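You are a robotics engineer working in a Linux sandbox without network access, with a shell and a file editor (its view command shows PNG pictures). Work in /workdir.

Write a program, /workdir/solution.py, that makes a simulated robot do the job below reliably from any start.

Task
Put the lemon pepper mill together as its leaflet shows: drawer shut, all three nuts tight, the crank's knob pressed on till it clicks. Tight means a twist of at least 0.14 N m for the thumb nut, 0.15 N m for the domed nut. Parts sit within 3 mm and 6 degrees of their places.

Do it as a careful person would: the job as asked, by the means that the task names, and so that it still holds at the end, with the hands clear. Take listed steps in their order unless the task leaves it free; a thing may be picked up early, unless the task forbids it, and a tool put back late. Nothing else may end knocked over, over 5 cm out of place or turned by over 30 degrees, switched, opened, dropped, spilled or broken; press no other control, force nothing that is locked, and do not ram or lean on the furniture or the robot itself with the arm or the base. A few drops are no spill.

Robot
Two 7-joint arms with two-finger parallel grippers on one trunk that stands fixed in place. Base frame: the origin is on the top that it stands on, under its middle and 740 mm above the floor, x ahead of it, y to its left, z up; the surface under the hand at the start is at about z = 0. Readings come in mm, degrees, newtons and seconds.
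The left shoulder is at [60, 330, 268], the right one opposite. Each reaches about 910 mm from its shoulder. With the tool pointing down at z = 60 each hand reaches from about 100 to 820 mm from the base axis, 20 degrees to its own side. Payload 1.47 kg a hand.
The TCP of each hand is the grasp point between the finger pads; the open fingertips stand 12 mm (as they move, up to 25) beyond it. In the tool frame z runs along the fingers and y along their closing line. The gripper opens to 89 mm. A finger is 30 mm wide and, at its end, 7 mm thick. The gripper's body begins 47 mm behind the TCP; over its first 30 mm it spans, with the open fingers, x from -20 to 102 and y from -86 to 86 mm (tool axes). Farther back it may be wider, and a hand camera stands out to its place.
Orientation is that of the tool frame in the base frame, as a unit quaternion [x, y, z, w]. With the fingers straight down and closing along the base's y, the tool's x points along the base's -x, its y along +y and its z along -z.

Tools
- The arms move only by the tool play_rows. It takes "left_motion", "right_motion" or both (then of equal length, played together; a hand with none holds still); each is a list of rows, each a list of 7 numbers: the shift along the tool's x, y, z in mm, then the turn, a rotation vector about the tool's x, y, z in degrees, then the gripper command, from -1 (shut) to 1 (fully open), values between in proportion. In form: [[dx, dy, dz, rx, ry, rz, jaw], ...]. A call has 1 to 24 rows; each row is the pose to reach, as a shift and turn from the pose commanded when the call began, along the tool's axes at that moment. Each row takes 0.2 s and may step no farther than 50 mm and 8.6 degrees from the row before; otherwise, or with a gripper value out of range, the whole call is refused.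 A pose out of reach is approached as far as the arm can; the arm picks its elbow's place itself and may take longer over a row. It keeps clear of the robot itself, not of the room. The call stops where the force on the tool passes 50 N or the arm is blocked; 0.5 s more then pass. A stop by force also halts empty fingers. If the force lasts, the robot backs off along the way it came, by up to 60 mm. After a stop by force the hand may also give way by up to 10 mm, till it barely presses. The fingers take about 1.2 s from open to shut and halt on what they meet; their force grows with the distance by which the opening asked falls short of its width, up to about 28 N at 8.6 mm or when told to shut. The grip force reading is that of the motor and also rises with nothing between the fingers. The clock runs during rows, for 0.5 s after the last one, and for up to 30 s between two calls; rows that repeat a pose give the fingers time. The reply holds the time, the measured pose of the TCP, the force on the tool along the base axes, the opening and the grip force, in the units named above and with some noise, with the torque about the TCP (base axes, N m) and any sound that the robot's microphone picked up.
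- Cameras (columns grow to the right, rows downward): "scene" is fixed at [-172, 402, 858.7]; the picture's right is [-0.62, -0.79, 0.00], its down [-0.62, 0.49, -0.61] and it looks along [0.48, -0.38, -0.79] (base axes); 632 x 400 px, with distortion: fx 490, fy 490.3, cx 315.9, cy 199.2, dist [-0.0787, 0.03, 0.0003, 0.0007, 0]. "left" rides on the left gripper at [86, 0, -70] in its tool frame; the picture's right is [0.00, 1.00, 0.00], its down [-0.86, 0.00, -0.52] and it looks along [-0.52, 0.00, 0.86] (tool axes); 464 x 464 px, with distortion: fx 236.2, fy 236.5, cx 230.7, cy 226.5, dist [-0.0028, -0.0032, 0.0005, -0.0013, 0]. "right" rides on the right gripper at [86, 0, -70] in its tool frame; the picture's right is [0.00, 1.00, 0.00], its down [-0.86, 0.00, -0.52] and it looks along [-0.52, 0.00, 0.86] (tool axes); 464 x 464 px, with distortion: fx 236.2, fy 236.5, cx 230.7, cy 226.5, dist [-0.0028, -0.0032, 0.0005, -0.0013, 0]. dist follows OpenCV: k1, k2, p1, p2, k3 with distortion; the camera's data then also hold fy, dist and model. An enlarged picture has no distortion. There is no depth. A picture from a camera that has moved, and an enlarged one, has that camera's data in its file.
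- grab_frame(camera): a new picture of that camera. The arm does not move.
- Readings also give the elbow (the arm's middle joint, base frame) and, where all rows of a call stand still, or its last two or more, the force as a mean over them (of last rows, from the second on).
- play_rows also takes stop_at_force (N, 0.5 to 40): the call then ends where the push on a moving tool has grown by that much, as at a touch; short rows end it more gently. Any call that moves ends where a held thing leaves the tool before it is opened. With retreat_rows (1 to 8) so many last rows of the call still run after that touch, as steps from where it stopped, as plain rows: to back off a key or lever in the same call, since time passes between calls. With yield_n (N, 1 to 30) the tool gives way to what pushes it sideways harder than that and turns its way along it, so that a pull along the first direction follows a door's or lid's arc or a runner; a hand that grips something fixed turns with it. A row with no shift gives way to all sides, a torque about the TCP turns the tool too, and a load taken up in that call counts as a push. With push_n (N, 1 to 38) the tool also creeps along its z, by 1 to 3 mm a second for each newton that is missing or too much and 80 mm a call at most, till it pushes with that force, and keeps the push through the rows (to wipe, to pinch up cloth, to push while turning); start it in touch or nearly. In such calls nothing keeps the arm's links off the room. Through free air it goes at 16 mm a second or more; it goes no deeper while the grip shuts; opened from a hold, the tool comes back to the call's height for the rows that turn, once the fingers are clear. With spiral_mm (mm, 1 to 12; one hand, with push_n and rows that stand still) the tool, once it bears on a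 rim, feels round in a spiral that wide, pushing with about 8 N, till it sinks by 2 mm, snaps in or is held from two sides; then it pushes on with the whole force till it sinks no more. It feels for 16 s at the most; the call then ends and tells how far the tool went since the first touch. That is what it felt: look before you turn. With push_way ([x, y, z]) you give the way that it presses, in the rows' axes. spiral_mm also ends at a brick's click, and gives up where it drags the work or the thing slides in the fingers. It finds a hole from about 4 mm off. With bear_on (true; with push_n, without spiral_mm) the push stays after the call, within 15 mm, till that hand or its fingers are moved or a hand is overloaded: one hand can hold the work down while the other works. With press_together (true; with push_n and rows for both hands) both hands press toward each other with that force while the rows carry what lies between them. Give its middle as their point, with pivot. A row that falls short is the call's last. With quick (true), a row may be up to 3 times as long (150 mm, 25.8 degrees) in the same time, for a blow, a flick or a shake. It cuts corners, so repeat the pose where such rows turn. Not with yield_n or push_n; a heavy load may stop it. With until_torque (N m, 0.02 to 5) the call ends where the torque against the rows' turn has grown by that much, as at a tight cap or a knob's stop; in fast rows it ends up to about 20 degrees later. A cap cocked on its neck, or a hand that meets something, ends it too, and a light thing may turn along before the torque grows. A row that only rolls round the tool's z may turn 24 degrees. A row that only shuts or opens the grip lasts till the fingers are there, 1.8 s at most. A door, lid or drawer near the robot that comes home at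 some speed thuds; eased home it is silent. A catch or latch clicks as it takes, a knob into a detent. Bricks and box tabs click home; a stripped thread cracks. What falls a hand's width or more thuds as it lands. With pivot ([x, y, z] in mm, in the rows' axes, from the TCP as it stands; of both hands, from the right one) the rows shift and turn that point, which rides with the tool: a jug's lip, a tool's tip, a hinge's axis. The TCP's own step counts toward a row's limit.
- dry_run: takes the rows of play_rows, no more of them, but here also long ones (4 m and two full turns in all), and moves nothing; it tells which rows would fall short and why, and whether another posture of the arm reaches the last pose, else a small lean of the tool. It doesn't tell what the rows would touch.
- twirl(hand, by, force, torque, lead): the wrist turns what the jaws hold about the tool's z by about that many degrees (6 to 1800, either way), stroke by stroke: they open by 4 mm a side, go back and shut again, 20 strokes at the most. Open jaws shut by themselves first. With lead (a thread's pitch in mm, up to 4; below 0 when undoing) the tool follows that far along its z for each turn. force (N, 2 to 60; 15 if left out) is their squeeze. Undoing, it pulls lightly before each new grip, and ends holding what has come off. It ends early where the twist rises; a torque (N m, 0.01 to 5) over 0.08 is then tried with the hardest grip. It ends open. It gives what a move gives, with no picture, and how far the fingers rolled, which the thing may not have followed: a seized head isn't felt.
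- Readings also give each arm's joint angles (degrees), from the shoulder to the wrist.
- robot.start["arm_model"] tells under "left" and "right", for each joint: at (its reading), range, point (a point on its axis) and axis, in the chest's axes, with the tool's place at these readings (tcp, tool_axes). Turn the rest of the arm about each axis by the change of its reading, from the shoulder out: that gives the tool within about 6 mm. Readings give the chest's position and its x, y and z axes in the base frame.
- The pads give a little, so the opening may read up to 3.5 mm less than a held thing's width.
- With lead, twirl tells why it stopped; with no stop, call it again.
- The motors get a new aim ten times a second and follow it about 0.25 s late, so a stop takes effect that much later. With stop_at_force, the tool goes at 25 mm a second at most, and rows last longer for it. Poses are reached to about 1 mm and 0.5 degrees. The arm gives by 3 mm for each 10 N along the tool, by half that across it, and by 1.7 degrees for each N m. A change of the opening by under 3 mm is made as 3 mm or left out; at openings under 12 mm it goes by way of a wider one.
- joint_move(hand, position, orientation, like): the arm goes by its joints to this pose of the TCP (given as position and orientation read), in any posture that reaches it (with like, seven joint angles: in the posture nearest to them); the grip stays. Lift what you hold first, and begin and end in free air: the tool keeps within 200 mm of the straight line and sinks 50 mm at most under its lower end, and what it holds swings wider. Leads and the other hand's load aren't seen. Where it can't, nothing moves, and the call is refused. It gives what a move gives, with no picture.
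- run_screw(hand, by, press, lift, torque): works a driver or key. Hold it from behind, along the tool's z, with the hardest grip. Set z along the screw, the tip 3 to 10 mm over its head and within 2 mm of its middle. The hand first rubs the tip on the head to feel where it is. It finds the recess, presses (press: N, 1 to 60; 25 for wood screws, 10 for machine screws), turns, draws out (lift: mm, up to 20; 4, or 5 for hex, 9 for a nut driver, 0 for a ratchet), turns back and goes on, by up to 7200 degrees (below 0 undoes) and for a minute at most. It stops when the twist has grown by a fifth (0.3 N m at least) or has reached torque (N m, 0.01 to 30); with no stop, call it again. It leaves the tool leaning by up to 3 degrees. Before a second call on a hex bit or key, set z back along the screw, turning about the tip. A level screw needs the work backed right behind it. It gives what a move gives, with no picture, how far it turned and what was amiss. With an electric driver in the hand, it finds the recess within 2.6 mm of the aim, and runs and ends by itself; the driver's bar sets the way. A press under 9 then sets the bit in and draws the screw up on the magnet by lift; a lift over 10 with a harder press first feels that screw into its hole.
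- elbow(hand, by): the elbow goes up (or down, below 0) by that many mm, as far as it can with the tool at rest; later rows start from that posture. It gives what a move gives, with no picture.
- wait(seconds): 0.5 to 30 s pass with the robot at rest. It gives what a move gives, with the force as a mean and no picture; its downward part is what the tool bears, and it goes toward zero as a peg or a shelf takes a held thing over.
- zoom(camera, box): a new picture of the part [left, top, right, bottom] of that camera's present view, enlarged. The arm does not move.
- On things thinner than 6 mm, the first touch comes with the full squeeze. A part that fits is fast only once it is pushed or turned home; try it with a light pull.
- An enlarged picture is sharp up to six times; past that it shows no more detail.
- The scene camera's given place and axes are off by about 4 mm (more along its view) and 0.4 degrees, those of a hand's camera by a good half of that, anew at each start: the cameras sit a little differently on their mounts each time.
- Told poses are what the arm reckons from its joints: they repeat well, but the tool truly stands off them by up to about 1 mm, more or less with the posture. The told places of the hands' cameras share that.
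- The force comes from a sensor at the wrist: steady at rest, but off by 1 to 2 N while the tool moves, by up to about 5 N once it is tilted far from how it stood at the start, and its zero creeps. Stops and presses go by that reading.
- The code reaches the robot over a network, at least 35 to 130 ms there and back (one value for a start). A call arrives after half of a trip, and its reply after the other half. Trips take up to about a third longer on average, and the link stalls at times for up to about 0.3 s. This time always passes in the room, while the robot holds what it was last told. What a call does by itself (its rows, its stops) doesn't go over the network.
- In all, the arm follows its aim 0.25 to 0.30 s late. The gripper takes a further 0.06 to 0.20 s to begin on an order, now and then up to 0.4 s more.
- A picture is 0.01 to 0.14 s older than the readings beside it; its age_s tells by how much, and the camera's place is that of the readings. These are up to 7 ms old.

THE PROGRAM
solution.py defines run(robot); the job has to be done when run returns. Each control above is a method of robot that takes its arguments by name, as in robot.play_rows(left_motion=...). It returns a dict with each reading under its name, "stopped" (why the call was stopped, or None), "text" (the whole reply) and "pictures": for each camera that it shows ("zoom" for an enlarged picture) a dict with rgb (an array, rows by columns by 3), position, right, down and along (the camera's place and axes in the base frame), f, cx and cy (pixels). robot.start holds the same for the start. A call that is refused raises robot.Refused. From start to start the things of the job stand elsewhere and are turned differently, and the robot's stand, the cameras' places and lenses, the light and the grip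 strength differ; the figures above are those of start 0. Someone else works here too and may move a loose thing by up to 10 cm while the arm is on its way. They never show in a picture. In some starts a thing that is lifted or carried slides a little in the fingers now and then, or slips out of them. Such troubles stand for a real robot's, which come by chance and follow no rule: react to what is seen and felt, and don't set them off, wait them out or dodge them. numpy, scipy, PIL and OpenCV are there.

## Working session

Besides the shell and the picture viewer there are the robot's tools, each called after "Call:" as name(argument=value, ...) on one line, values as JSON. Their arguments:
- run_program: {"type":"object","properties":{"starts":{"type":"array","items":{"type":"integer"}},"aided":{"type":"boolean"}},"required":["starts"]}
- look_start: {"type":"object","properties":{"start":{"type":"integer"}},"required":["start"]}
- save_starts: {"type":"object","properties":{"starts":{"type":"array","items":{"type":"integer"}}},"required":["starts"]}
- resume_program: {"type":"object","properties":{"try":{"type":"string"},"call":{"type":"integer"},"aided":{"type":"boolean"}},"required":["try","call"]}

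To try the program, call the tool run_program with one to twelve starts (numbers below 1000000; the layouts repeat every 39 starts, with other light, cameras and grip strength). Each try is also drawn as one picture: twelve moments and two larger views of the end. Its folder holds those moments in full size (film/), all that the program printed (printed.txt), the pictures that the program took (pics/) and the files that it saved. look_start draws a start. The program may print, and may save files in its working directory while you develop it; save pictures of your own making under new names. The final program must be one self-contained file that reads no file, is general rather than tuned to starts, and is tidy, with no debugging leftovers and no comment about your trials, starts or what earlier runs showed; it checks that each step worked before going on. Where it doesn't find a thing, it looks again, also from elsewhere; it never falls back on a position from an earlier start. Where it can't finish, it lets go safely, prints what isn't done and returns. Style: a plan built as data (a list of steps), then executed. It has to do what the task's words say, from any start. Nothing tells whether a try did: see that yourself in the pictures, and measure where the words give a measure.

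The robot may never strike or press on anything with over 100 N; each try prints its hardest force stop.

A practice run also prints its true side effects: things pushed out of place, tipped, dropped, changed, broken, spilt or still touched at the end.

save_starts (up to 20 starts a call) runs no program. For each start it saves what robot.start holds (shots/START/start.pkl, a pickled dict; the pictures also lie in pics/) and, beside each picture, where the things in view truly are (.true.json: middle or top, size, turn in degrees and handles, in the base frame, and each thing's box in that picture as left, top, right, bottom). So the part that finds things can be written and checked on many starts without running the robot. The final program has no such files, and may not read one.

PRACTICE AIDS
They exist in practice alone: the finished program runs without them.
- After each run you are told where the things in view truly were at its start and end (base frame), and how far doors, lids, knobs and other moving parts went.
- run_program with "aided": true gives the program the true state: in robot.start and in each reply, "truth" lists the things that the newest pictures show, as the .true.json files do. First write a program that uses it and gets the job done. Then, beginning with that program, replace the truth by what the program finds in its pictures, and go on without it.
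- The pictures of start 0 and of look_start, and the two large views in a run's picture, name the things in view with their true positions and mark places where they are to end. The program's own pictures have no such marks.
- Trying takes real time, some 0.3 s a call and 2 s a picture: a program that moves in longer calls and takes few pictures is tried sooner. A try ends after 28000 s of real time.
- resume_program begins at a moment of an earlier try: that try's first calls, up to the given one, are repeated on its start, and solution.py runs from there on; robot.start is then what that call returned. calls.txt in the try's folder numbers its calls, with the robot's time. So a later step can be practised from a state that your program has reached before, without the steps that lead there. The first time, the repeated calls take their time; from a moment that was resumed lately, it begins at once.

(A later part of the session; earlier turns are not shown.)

View /workdir/dev/m.png

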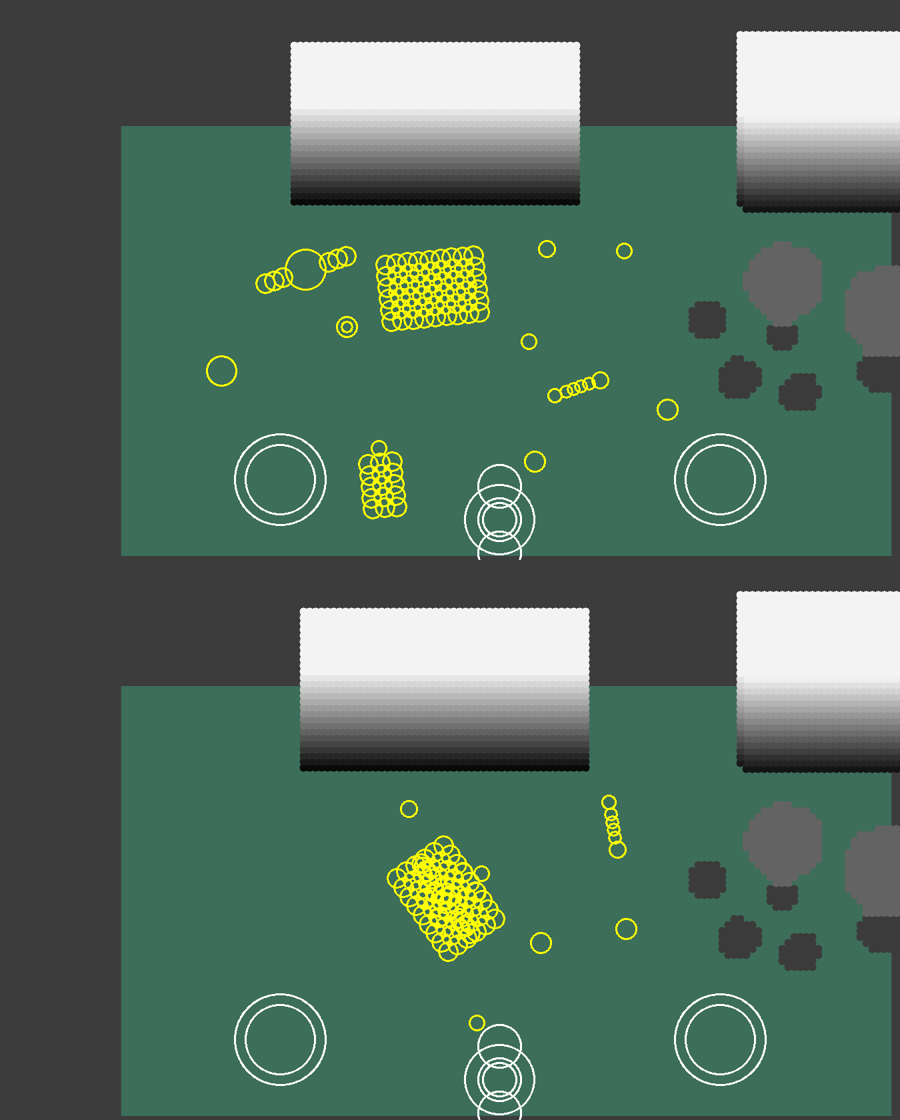

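```bash
cd /workdir && wc src/*.py && cat src/10_head.py src/20_parts.py src/50_hand.py
```

```text
   108    357   2975 src/10_head.py
   247   1901  13328 src/20_parts.py
   158    981   7896 src/30_vision.py
   132    916   7164 src/40_find.py
   242   1405  11987 src/50_hand.py
   591   3363  29660 src/60_bench.py
   499   2851  24110 src/70_steps.py
    72    423   3510 src/80_plan.py
    23    164   1376 src/95_dev.py
    41    331   2661 src/96_truth.py
  2113  12692 104667 total
"""Puts the lemon pepper mill together in the order of its leaflet.

The job is the list PLAN at the end of this file. Every part is found with the hand cameras,
measured from close by, set in its place by feel and checked before the next one is taken.
Lengths are in mm, angles in degrees, forces in N and torques in N m.
"""
from contextlib import suppress
from dataclasses import dataclass, replace
from functools import cache, partial
from itertools import product

import cv2
import numpy as np
from scipy.spatial.transform import Rotation


class Trouble(Exception):
    """Something did not work; the step may be tried again."""


class Surprise(Trouble):
    """Things are not where they were thought to be; the table has to be looked over again."""


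class OutOfSight(Trouble):
    """The camera cannot be brought to where it would see a thing."""


# ---------------------------------------------------------------- geometry

UP = np.array([0.0, 0.0, 1.0])


def wrap(angle, period=360.0):
    return (angle + period / 2) % period - period / 2


def length(vector):
    return float(np.linalg.norm(vector))


def bearing(vector):
    return float(np.degrees(np.arctan2(vector[1], vector[0])))


def heading(angle):
    return np.array([np.cos(np.radians(angle)), np.sin(np.radians(angle)), 0.0])


def turned(vector):
    """The matrix of a rotation vector."""
    return cv2.Rodrigues(np.radians(np.asarray(vector, float)))[0]


def turn_of(matrix):
    """The rotation vector of a matrix."""
    return Rotation.from_matrix(matrix).as_rotvec(degrees=True)


@dataclass(frozen=True, eq=False)
class Pose:
    at: np.ndarray
    axes: np.ndarray

    def __matmul__(self, other):
        return Pose(self.carry(other.at), self.axes @ other.axes)

    def carry(self, points):
        return np.asarray(points, float) @ self.axes.T + self.at

    def inverse(self):
        return Pose(-self.at @ self.axes, self.axes.T)

    def shifted(self, by):
        return Pose(self.at + by, self.axes)

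    def raised(self, by):
        return self.shifted(by * UP)

    def at_height(self, z):
        return self.raised(z - self.at[2])

    def toward(self, other, share):
        turn = turn_of(self.axes.T @ other.axes)
        return Pose(self.at + share * (other.at - self.at), self.axes @ turned(share * turn))

    @property
    def yaw(self):
        return wrap(bearing(self.axes[:, 1]) - 90)

    @property
    def dip(self):
        """How far the x axis points below the level."""
        return float(np.degrees(np.arcsin(np.clip(-self.axes[2, 0], -1, 1))))


def flat(x=0.0, y=0.0, z=0.0, yaw=0.0):
    """An upright pose."""
    return Pose(np.array([x, y, z], float), turned([0, 0, yaw]))


def pitched(angle):
    return Pose(np.zeros(3), turned([0, angle, 0]))


def pointing_down(x, y, z, yaw, lean=0.0):
    """A tool pose. At yaw 0 the camera is on the -x side; a positive lean lowers the camera."""
    return flat(x, y, z, yaw) @ pitched(180 - lean)


# ---------------------------------------------------------------- the parts
# An edge is an array of pairs of points: a sample, and a neighbour that gives its direction.

def circle(x, y, z, radius, count=36, span=(0, 360)):
    angle = np.radians(span[0] + (span[1] - span[0]) * (np.arange(count) + 0.5) / count)
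    angle = np.stack([angle, angle + 0.005], 1)
    return np.stack([x + radius * np.cos(angle), y + radius * np.sin(angle), z + 0 * angle], 2)


def line(start, end, count=16):
    share = (np.arange(count) + 1) / (count + 1)
    share = np.stack([share, share + 0.002], 1)[..., None]
    return np.array(start, float) * (1 - share) + np.array(end, float) * share


def rectangle(x0, x1, y0, y1, z, count=16):
    corners = [(x0, y0, z), (x1, y0, z), (x1, y1, z), (x0, y1, z)]
    return joined(*[line(corners[k - 1], corners[k], count) for k in range(4)])


def joined(*edges):
    return np.concatenate(edges)


def mirrored(edges, axis):
    """The edges together with their mirror image."""
    return joined(edges, edges * np.where(np.arange(3) == axis, -1, 1))


def unhidden(edges, eye, solid):
    """Those edges from which the way to the eye leads through no point for which solid(x, y, z) holds."""
    way = eye - edges[:, :1]
    sight = edges[:, :1] + np.arange(0, 100, 0.7)[:, None] * way / np.linalg.norm(way, axis=2, keepdims=True)
    return edges[~solid(*np.moveaxis(sight, -1, 0)).any(1)]


def turned_outline(profile, eye, count=50):
    """The edges that bound a turned part, given as (radius, z) from below, as it is seen from the eye."""
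    radius, z = np.array(profile, float).T
    rise, inward = np.diff(z), -np.diff(radius)
    facing = (rise * radius[:-1] + inward * (z[:-1] - eye[2])) / (rise * length(eye[:2]) + 1e-9)
    graze = np.array([np.pi * (eye[2] < z[0]), *np.arccos(np.clip(facing, -1, 1)), np.pi * (eye[2] > z[-1])])
    path = np.stack([radius.repeat(2), graze.repeat(2)[1:-1], z.repeat(2)])
    run = np.append(0, np.hypot(np.diff(path[1]) * path[0, 1:], 0.7 * np.diff(path[2])).cumsum())
    spots = (np.arange(count)[:, None] + [0.5, 0.52]) * run[-1] / count
    out, angle, up = (np.interp(spots, run, column) for column in path)
    edges = mirrored(np.stack([out * np.cos(angle), out * np.sin(angle), up], 2), 1)
    edges = flat(yaw=bearing(eye)).carry(edges)
    sight = edges[:, :1] + np.linspace(-0.25, 0.25, 40)[:, None] * (eye - edges[:, :1])
    solid = np.interp(sight[..., 2], z, radius, 0, 0)
    return edges[(np.hypot(sight[..., 0], sight[..., 1]) > solid - 0.2).all(1)]


def block_outline(low, high, eye):
    """The edges that bound a block between two corners as it is seen from the eye."""
    corners, facing, edges = np.array([low, high], float), np.array([eye < low, eye > high]), []
    for axes, sides in product([(0, 1), (1, 2), (2, 0)], product((0, 1), repeat=2)):
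        if facing[sides, axes].sum() == 1:
            ends = corners.copy()
            ends[:, axes] = corners[sides, axes]
            edges.append(line(*ends, int(length(ends[1] - ends[0]) / 4)))
    return joined(*edges)


def drawer_outline(eye):
    """The edges of the drawer's tray, front and knob that are seen from the eye."""
    tray = joined(block_outline((-28.1, 0, 1), (28.1, 82.4, 34.9), eye), rectangle(-23.2, 23.2, 0, 78.3, 34.9))
    edges = [tray[tray[:, 0, 1] > 1], block_outline((-28.6, -5.9, 1), (28.6, -0.5, 39.3), eye)]
    knob = Pose(np.array([0, -17, 20]), turned([90, 0, 0]))
    edges.append(knob.carry(turned_outline(((6.5, 0), (7.5, 1), (7.5, 7), (6, 8.2)), knob.inverse().carry(eye), 12)))
    return unhidden(joined(*edges), eye,
                    lambda x, y, z: (abs(x) < 27.5) & (y > -5) & (y < 81.5) & (z < np.where(y < -1, 38, 33.5)))


def shaft_outline(eye):
    """The edges of the shaft's square and of its threaded end that are seen from the eye."""
    corners = mirrored(mirrored(line((4, 4, 70), (4, 4, 80), 6), 0), 1)
    edges = joined(rectangle(-4, 4, -4, 4, 70, 10), rectangle(-4, 4, -4, 4, 80, 10), corners, circle(0, 0, 92.6, 2, 20))
    edges = unhidden(edges, eye, lambda x, y, z: np.where(z < 81, np.maximum(abs(x), abs(y)) < 3.7,
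                                                          (np.hypot(x, y) < 3.2) & (z < 92)))
    return joined(edges, flat(yaw=bearing(eye)).carry(mirrored(line((0, 3, 86), (0, 3, 91), 4), 1)))


def discs_over(x0, x1, y0, y1, top, radius=14):
    """Discs (x, y, radius, top) that cover a rectangle."""
    inset = 0.8 * radius
    xs, ys = (np.linspace(a + inset, b - inset, int((b - a) / (1.2 * radius))) for a, b in ((x0, x1), (y0, y1)))
    return [(x, y, radius, top) for x in xs for y in ys]


@dataclass(frozen=True)
class Hold:
    """A way to take a part: where, with which tool yaws, how wide it is there, how low the fingertips go."""
    at: tuple
    yaws: tuple
    width: float
    tips: float
    spare: float = 16.0            # how much wider the fingers are opened
    leans: tuple = (0, 15, 30, -15, -30)


@dataclass(frozen=True, eq=False)
class Kind:
    """The looks and the shape of a part, in a frame that stands on its underside."""
    name: str
    tone: tuple                    # brightness, redness and blueness against the table
    edges: np.ndarray
    discs: list                    # upright cylinders (x, y, radius, top) that cover it
    hold: Hold                     # the hold in which it is fitted
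    other_holds: tuple = ()        # more holds for moving it about
    symmetry: float = 0.0          # the turn after which it is the same again; 0 for round parts
    aspect: object = None          # gives the edges for an eye, where they depend on that
    clarity: float = 0.55          # the least share of its edges that a picture of it shows
    profile: tuple = ()            # (radius, z) from below, for a part that may topple over
    sag: float = 0.0               # how far its top then points below the level
    underside: np.ndarray = None   # the edges there, for a part that may land on its head
    rest: Pose = flat()            # for a toppled part: the frame that it has when upright, in its present frame
    righted: "Kind" = None         # for a toppled part: what it is after a quarter turn

    def edges_from(self, eye):
        return self.aspect(eye) if self.aspect else self.edges

    @property
    def upright(self):
        return self.righted.upright if self.righted else self

    @property
    def height(self):
        return max(disc[3] for disc in self.discs)

    def discs_at(self, pose):
        discs = np.array(self.discs, float)
        tops = pose.carry(discs[:, [0, 1, 3]])
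        return np.column_stack([tops[:, :2], discs[:, 2], tops[:, 2]])

    @cache
    def contour(self, gap=0.0, z=0.0):
        """Points all round the part, a gap away from it."""
        discs = np.array(self.discs, float)
        points = joined(*[circle(x, y, z, abs(radius + gap), 16) for x, y, radius, _ in discs])[:, 0]
        return points[(np.linalg.norm(points[:, None, :2] - discs[:, :2], axis=2) - discs[:, 2]).min(1) > gap - 1]

    def footprint(self, gap=0.0):
        """Points all round the part and all over its underside."""
        return joined(self.contour(gap), np.array(self.discs)[:, :3] * [1, 1, 0])


ANY_YAW = tuple(range(0, 360, 15))
BOX_TOP = 74

BOX = Kind(
    "mill box", (0.0, 0.55, -0.15),
    joined(rectangle(-76, 76, -48, 52, 74, 24), circle(0, 0, 74, 22.5, 40)),
    discs_over(-78, 78, -54, 54, 74) + [(-62, 0, 4, 88), (62, 0, 4, 88)],
    Hold((0, 36), (0, 180), 35, 60, 9, (0,)), symmetry=360, clarity=0.5)
DRAWER = Kind(
    "drawer", (0.45, 0.41, -0.21),
    joined(mirrored(line((23.3, 2, 34.4), (23.3, 77, 34.4)), 0), mirrored(line((28.3, 2, 34.4), (28.3, 77, 34.4)), 0),
           line((-22, 79, 34.4), (22, 79, 34.4)), line((-22, -0.3, 38.5), (22, -0.3, 38.5)),
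           line((-22, -6, 38.5), (22, -6, 38.5)), mirrored(line((8, -17, 20), (8, -25, 20), 8), 0)),
    discs_over(-29, 29, -6, 84, 39) + [(0, -17, 11, 28)],
    Hold((0, 19), (90, 270), 56.5, 8),
    (Hold((0, 42), (90, 270), 56.5, 8), Hold((0, 64), (90, 270), 56.5, 8), Hold((0, 81.5), (0, 180), 5, 18),
     Hold((25.8, 42), (90, 270), 5, 18), Hold((-25.8, 42), (90, 270), 5, 18)), 360, drawer_outline, 0.38)
RING = Kind(
    "ring burr", (0.7, 0.22, 0.06), joined(circle(0, 0, 28, 17.95), circle(0, 0, 27, 22)), [(0, 0, 22, 28)],
    Hold((0, 0), ANY_YAW, 44, 18.5), (Hold((0, 0), ANY_YAW, 44, 6),), clarity=0.42,
    profile=((21, 0), (22, 1), (22, 27), (21, 28)), underside=joined(circle(0, 0, 0, 15.5), circle(0, 0, 1, 22)))
SHAFT = Kind(
    "burr shaft", (0.2, 0.17, 0.06),
    joined(circle(0, 0, 92.6, 2, 24), rectangle(-4, 4, -4, 4, 80, 8), circle(0, 0, 70, 5.5, 16)),
    [(0, 0, 15, 22), (0, 0, 8, 93)],
    Hold((0, 0), (0, 90, 180, 270), 8, 71.5), (Hold((0, 0), ANY_YAW, 12, 40, 20),), 90, shaft_outline,
    profile=((14, 0), (15, 1), (15, 4), (6, 24), (6, 70), (4.7, 70.1), (4.7, 81), (2.7, 81.1), (2.7, 92)), sag=8.2)
HOPPER = Kind(
    "hopper", (-0.1, 0.68, -0.31),
    joined(circle(0, 0, 36, 29.55), circle(0, 0, 36, 26.35), circle(0, 0, 36, 11.1, 16), circle(0, 0, 36, 6.4, 16),
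           mirrored(joined(mirrored(line((42, 11, 4), (72, 11, 4), 10), 1), line((73, -10, 4), (73, 10, 4), 6),
                           circle(62, 0, 4, 3.8, 10)), 0)),
    [(0, 0, 30, 36)] + [(x, 0, 14, 4) for x in (-64, -50, -36, 36, 50, 64)],
    Hold((0, 0), (0, 180, 30, 150, 210, 330), 59, 21), (Hold((0, 0), ANY_YAW, 59, 16),), 180, clarity=0.5)
THUMB_NUT = Kind(
    "thumb nut", (0.0, 0.44, -0.76), joined(circle(0, 0, 16, 10.03), circle(0, 0, 16, 3.3, 20)), [(0, 0, 11, 16)],
    Hold((0, 0), ANY_YAW, 22, 6), (Hold((0, 0), ANY_YAW, 22, 2),),
    profile=((7.6, 0), (7.6, 3.9), (10, 4), (10.8, 4.8), (10.8, 15), (10, 16)),
    underside=joined(circle(0, 0, 0, 7.6), circle(0, 0, 0, 3.3, 20)))
COLLAR = Kind(
    "setting collar", (-0.43, 0.21, 0.11), joined(circle(0, 0, 14, 14.05), circle(0, 0, 14, 6.5, 28)), [(0, 0, 15, 14)],
    Hold((0, 0), ANY_YAW, 30, 3), profile=((13.8, 0), (14.8, 1), (14.8, 13), (13.8, 14)))
CRANK = Kind(
    "crank", (-0.25, 0.22, 0.12),
    joined(circle(0, 0, 12, 12, 30, (40, 320)), rectangle(-4.4, 4.4, -4.4, 4.4, 12, 6),
           mirrored(line((14, 6.9, 8.2), (62, 6.9, 8.2)), 1), circle(72, 0, 9, 10, 24, (-130, 130))),
    [(0, 0, 12, 12), (18, 0, 9, 9), (30, 0, 9, 9), (42, 0, 9, 9), (54, 0, 9, 9), (72, 0, 10, 23)],
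    Hold((30, 0), (0, 180), 14, 2), (Hold((42, 0), (0, 180), 14, 3),), 360, clarity=0.45)
DOMED_NUT = Kind(
    "domed nut", (0.5, 0.22, 0.1), joined(circle(0, 0, 17, 9), circle(0, 0, 20, 3, 20)), [(0, 0, 12, 20)],
    Hold((0, 0), ANY_YAW, 24, 3),
    aspect=partial(turned_outline, ((8.5, 0), (11.45, 3.4), (11.55, 15), (9.5, 17.3), (5, 19.3))),
    profile=((8.3, 0), (8.3, 3.9), (11.45, 4), (11.55, 15), (9.5, 17.3), (5, 19.3)))
KNOB_PROFILE = ((11, 0), (11, 4), (10, 8), (14, 15), (15, 20), (15, 27), (12, 32.1), (5, 34.2))
KNOB = Kind(
    "crank knob", (0.35, 0.44, -0.26), joined(circle(0, 0, 27, 14), circle(0, 0, 34, 5, 20)), [(0, 0, 15, 34)],
    Hold((0, 0), ANY_YAW, 30, 10), aspect=partial(turned_outline, KNOB_PROFILE), profile=KNOB_PROFILE, sag=-11)

RIGHTING_LEANS = (35, -55)         # taken with one of these and put down with the other, a part makes a quarter turn


def on_its_side(kind):
    """The kind for a part that lies with its top toward +x, in a frame under its middle."""
    (radius, z), height = np.array(kind.profile).T, kind.height
    waist, rest = np.interp(height / 2, z, radius), pitched(90 + kind.sag) @ flat(z=-height / 2)
    rest = rest.raised(-rest.carry(np.column_stack([radius, 0 * z, z]))[:, 2].min())
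    along = np.linspace(3, height - 3, 3 + int(height / 10))
    sections = list(zip(rest.carry(along[:, None] * UP), np.interp(along, z, radius)))
    discs = [(x, y, 5, axis + r) for (x, _, axis), r in sections for y in np.linspace(4 - r, r - 4, 1 + int(r / 3))]
    back = joined(*[line((x, -r, axis + 0.8 * r), (x, r, axis + 0.8 * r), 5) for (x, _, axis), r in sections])
    width, tips = round(2 * waist), max(3, waist - 8)

    def aspect(eye):
        eye = rest.inverse().carry(eye)
        edges = [turned_outline(kind.profile, eye)]
        if eye[2] > height + 30 and not kind.aspect:
            edges.append(kind.edges[kind.edges[:, 0, 2] == height])
        if eye[2] < -30 and kind.underside is not None:
            edges.append(kind.underside[kind.underside[:, 0, 2] == 0])
        return rest.carry(joined(*edges))

    return Kind(kind.name, kind.tone, back, discs, Hold((0, 0), (0, 180), width, tips),
                (Hold((5, 0), (180,), width, tips, leans=RIGHTING_LEANS[:1]),
                 Hold((1, 0), (0,), width, tips, leans=RIGHTING_LEANS[1:])), 360, aspect, 0.45, rest=rest, righted=kind)


def on_its_head(kind, lying):
    """The kind for a part that stands upside down."""
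    rest = flat(z=kind.height) @ pitched(180)
    return replace(kind, edges=rest.carry(kind.underside), rest=rest, righted=lying,
                   other_holds=(replace(kind.hold, tips=6, leans=RIGHTING_LEANS[:1]),))


@cache
def postures(kind):
    """The kinds for the ways in which a part may come to rest after a fall."""
    kinds = [kind, on_its_side(kind)] if kind.profile else [kind]
    return kinds if kind.underside is None else kinds + [on_its_head(*kinds)]


# ---------------------------------------------------------------- a hand

FULL_OPENING = 89.0
CAMERA_MOUNT = Pose(np.array([85.6, 0.0, -70.0]), turned([0, -31.13, 0]) @ turned([0, 0, 90]))
WRIST_BEHIND, WRIST_ASIDE = 247.0, 76.0
MOST_ROLL = 158.0


def fingertip(opening):
    """How far the fingertips stand beyond the TCP; they swing on links of 55 mm."""
    return float(np.sqrt(55 ** 2 - (opening / 2 - 8.9) ** 2) - 29.8)


@cache
def gripper_points(opening):
    """Points on the outside of the gripper and its camera, in the tool's frame."""
    half, tip = opening / 2, fingertip(opening)
    knuckle = 52 + 0.39 * opening
    blocks = [((-16, 16), (half, half + 7), (tip - 40, tip)),
              ((-9, 9), (half + 14, half + 14), (tip - 40, tip - 9)),
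              ((-15, 15), (half + 18, half + 18), (tip - 50, tip - 39)),
              ((-7, 7), (half + 20, half + 36), (tip - 50, tip - 50)),
              ((-7, 7), (half + 36, knuckle), (-35 - 0.15 * opening,) * 2),
              ((-24, 24), (0, 51), (-40, -40)),
              ((-38, 38), (0, 51), (-110, -110)),
              ((-58, -34), (0, 16), (-78, -78)),
              ((-58, -58), (0, 16), (-118, -118)),
              ((40, 70), (0, 7), (-80, -80)),
              ((72, 100), (0, 15), (-54, -54)),
              ((107, 107), (0, 15), (-80, -70))]
    points = np.concatenate([
        np.stack(np.meshgrid(*[np.linspace(a, b, 1 + int(np.ceil((b - a) / 9))) for a, b in block]), -1).reshape(-1, 3)
        for block in blocks] + [circle(0, 0, z, 48, 8, (0, 180))[:, 0] for z in (-160, -220, -290)])
    return np.concatenate([points, points * [1, -1, 1]])


class Hand:
    """One arm with its gripper and camera."""

    def __init__(self, robot, side):
        self.robot, self.side = robot, side
        self.model = robot.start["arm_model"][side]
        self.chest = np.array(robot.start["chest position"], float)
        self.shoulder = self.chest + self.model["point"][0]
        self.outward = np.sign(self.shoulder[1])
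        self.lens = robot.start["pictures"][side]
        self.mount_error = np.zeros(6)
        self.table_tone = None
        self.jaw = 1.0
        self.load, self.hold, self.held = None, None, None       # a part, its hold, its pose in the tool's frame
        self.askew = False         # the part may have turned in the fingers
        self.note(robot.start)

    # readings

    def note(self, reply, aim=None):
        """Take the readings of a reply, and keep track of the commanded pose, which is not among them."""
        def reading(name):
            return reply[f"{self.side}_{name}"]

        self.pose = Pose(np.array(reading("position"), float), Rotation.from_quat(reading("orientation")).as_matrix())
        self.force, self.torque = np.array(reading("force"), float), np.array(reading("torque"), float)
        self.opening, self.joints = reading("gripper_width"), np.array(reading("joint angles"), float)
        self.stopped, self.text = reply["stopped"], reply["text"]
        trace(self)  # DEV
        if aim is None or self.stopped:
            self.aim, self.readings = self.pose, 1
        else:
            self.aim = aim

    def rest(self, seconds=0.5):
        self.note(self.robot.wait(seconds=seconds), self.aim)

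    def twist(self):
        """The torque that resists a clockwise turn, as a mean of some readings."""
        readings = [self.torque[2]]
        for _ in range(2):
            self.rest()
            readings.append(self.torque[2])
        return float(np.mean(readings))

    # reach

    def shape(self):
        """Points on the outside of the gripper and of what it holds, in the tool's frame."""
        points = gripper_points(round(self.opening))
        return np.concatenate([points, self.held.carry(self.load.kind.footprint())]) if self.load else points

    def roll_at(self, pose):
        """The angle of the last joint in the plain posture: 0 with the camera away from the shoulder."""
        return wrap(bearing(pose.carry([0, 0, -WRIST_BEHIND]) - self.shoulder) - 180 - pose.yaw)

    def stretch_at(self, pose):
        """The distance from the shoulder to the wrist."""
        way = pose.carry([0, 0, -WRIST_BEHIND]) - self.shoulder
        along = way @ pose.axes[:, 2]
        return float(np.hypot(along, length(way - along * pose.axes[:, 2]) - WRIST_ASIDE))

    def reaches(self, *poses):
        return all(148 < self.stretch_at(pose) < 636 and abs(self.roll_at(pose)) < MOST_ROLL for pose in poses)

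    def strain_at(self, pose):
        """A cost for coming near to the limits of the arm."""
        stretch, out = self.stretch_at(pose), length((pose.at - self.shoulder)[:2])
        return (self.roll_at(pose) / 120) ** 2 + max(0, stretch - 600, 180 - stretch, (240 - out) / 3) / 10

    def around(self, swing, distance, z):
        """The tool pointing down at a bearing and distance from the shoulder, the camera on its far side."""
        return pointing_down(*(self.shoulder + distance * heading(swing))[:2], z, swing - 180)

    def forward(self, joints):
        """The tool's pose at these joint angles, and its motion for each degree of each joint."""
        link, points, axes = Pose(self.chest, np.eye(3)), [], []
        for angle, zero, point, axis in zip(joints, self.model["at"], self.model["point"], self.model["axis"]):
            points.append(link.carry(point))
            axes.append(link.axes @ axis)
            turn = turned(np.multiply(axis, angle - zero))
            link = link @ Pose(point - turn @ point, turn)
        tool = link @ Pose(np.array(self.model["tcp"]), np.array(self.model["tool_axes"]).T)
        return tool, np.vstack([np.radians(np.cross(axes, tool.at - np.array(points))).T, np.array(axes).T])

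    def plain_posture(self, pose):
        """Joint angles for a pose with the elbow up and the arm in one upright plane."""
        sense = np.sign(self.model["axis"][0][2])
        joints = np.array([sense * bearing(pose.at - self.shoulder), -20, 0, 120, 0, 80, sense * self.roll_at(pose)])
        for _ in range(30):
            tool, motion = self.forward(joints)
            motion[:, 2] = 0
            error = np.concatenate([pose.at - tool.at, turn_of(pose.axes @ tool.axes.T)])
            step = motion.T @ np.linalg.solve(motion @ motion.T + 0.01 * np.eye(6), error)
            joints = joints + step * min(1.0, 15 / (np.abs(step).max() + 1e-9))
        return joints

    # motion

    def rows(self, poses):
        """The rows for these poses; their turns run on smoothly past half a turn."""
        back, last, rows = self.aim.inverse(), np.zeros(3), []
        for pose in poses:
            step = back @ pose
            turn = turn_of(step.axes)
            last = min([turn, turn * (1 - 360 / max(length(turn), 1e-9))], key=lambda way: length(way - last))
            rows.append([*map(float, step.at), *map(float, last), self.jaw])
        return {f"{self.side}_motion": rows}

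    def can_follow(self, poses):
        verdict = self.robot.dry_run(**self.rows(poses))["text"]
        if "fall short" in verdict: log('DRY', self.side, len(poses), ps(poses[-1]), 'stretch %.0f roll %.0f' % (self.stretch_at(poses[-1]), self.roll_at(poses[-1])), verdict.replace('\n', ' | '))  # DEV
        return "fall short" not in verdict

    def play(self, poses, **options):
        """One call through these poses, a row each."""
        self.note(self.robot.play_rows(**self.rows(poses), **options), None if "push_n" in options else poses[-1])

    def follow(self, corners, stride=36.0, turn=8.0, **options):
        """Go through the poses on straight lines. Returns False if the motion was stopped."""
        poses, last = [], self.aim
        for corner in corners:
            angle = length(turn_of(last.axes.T @ corner.axes))
            count = int(np.ceil(max(length(corner.at - last.at) / stride, angle / turn, 0.01)))
            poses += [last.toward(corner, (k + 1) / count) for k in range(count)]
            last = corner
        for first in range(0, len(poses), 24):
            self.play(poses[first:first + 24], **options)
            if self.stopped:
                return False
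            if length(self.pose.at - self.aim.at) > 12 or length(turn_of(self.pose.axes.T @ self.aim.axes)) > 4:
                self.aim, self.readings = self.pose, 1
                raise Trouble(f"the {self.side} arm fell short of its pose")
        return True

    def move(self, *corners, **options):
        """Go through free air."""
        if not self.follow(corners, **options):
            raise Trouble(f"the {self.side} hand was stopped: {self.stopped}")
        self.readings = min(self.readings + 1, 4)
        far = length(self.pose.at - self.aim.at) > 2
        self.aim = self.aim.toward(self.pose, 1 if far else 1 / self.readings)

    def settle(self, pose, within=0.35):
        """Come to rest as near to a pose as the joints' friction allows."""
        for attempt in range(6):
            self.move(*([pose.raised(1.5)] if attempt else []), pose, stride=12)
            if length((self.pose.at - pose.at)[:2]) < within:
                return

    def feel(self, pose, force=4.0, stride=4.0):
        """Go toward a pose till something is met. Returns whether something was."""
        return not self.follow([pose], stride=stride, stop_at_force=force)

    def back_off(self):
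        """Draw back along the fingers as far as that goes, also from a push that left the commanded pose far ahead."""
        self.play([self.aim @ flat(z=-z) for z in range(5, 40, 5)])
        self.aim, self.readings = self.pose, 1

    def swing(self, pose):
        """Go to a pose in free air by the joints, ending in the plain posture."""
        quaternion = Rotation.from_matrix(pose.axes).as_quat()
        self.note(self.robot.joint_move(hand=self.side, position=pose.at.tolist(), orientation=quaternion.tolist(),
                                        like=self.plain_posture(pose).tolist()), pose)

    def open_to(self, opening):
        self.jaw = float(np.clip(2 * opening / FULL_OPENING - 1, -1, 1))
        self.play([self.aim])

    # pictures

    def hides(self, points):
        """Which of the points, in the tool's frame, lie in the fingers or the body of the gripper."""
        x, y, z = np.moveaxis(points, -1, 0)
        out, tip = np.abs(y) - self.opening / 2, fingertip(self.opening)
        return (np.abs(x) < 17) & (out > 1.5) & (out < 17 + (tip - z) / 3) & (z < tip + 1) | (np.abs(x) < 25) & (z < -39)

    def overview(self):
        """A picture of all that the camera sees before the fingers."""
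        lens = self.lens
        half = 0.59 * lens["f"]
        return self.picture([lens["cx"] - half, 0, lens["cx"] + half, 2 * half])

    def picture(self, box):
        """An enlarged picture of a part of the camera's view, taken at rest."""
        self.rest()
        reply = self.robot.zoom(camera=self.side, box=[float(side) for side in box])
        shot = reply["pictures"]["zoom"]
        axes = Rotation.from_matrix(np.array([shot["right"], shot["down"], shot["along"]]).T).as_matrix()
        told = Pose(self.pose.at + axes @ CAMERA_MOUNT.axes.T @ CAMERA_MOUNT.at, axes)
        keep(self, reply, told)  # DEV
        return View(shot, told, self.mount_error)

    def look_at(self, points, margin=10.0):
        """An enlarged picture of these points with a margin (mm) round them."""
        lens = self.lens
        size = min(lens["rgb"].shape[:2])
        seen = (self.pose @ CAMERA_MOUNT).inverse().carry(np.reshape(points, (-1, 3)))
        depth = np.maximum(seen[:, 2:], 20)
        pixels = [lens["cx"], lens["cy"]] + lens["f"] * seen[:, :2] / depth
        low, high = np.clip(pixels.min(0), 0, size), np.clip(pixels.max(0), 0, size)
        half = np.clip((high - low).max() / 2 + lens["f"] * margin / depth.mean(), size / 12, size / 2 - 8)
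        middle = np.clip((low + high) / 2, half, size - half)
        return self.picture([*(middle - half), *(middle + half)])
```

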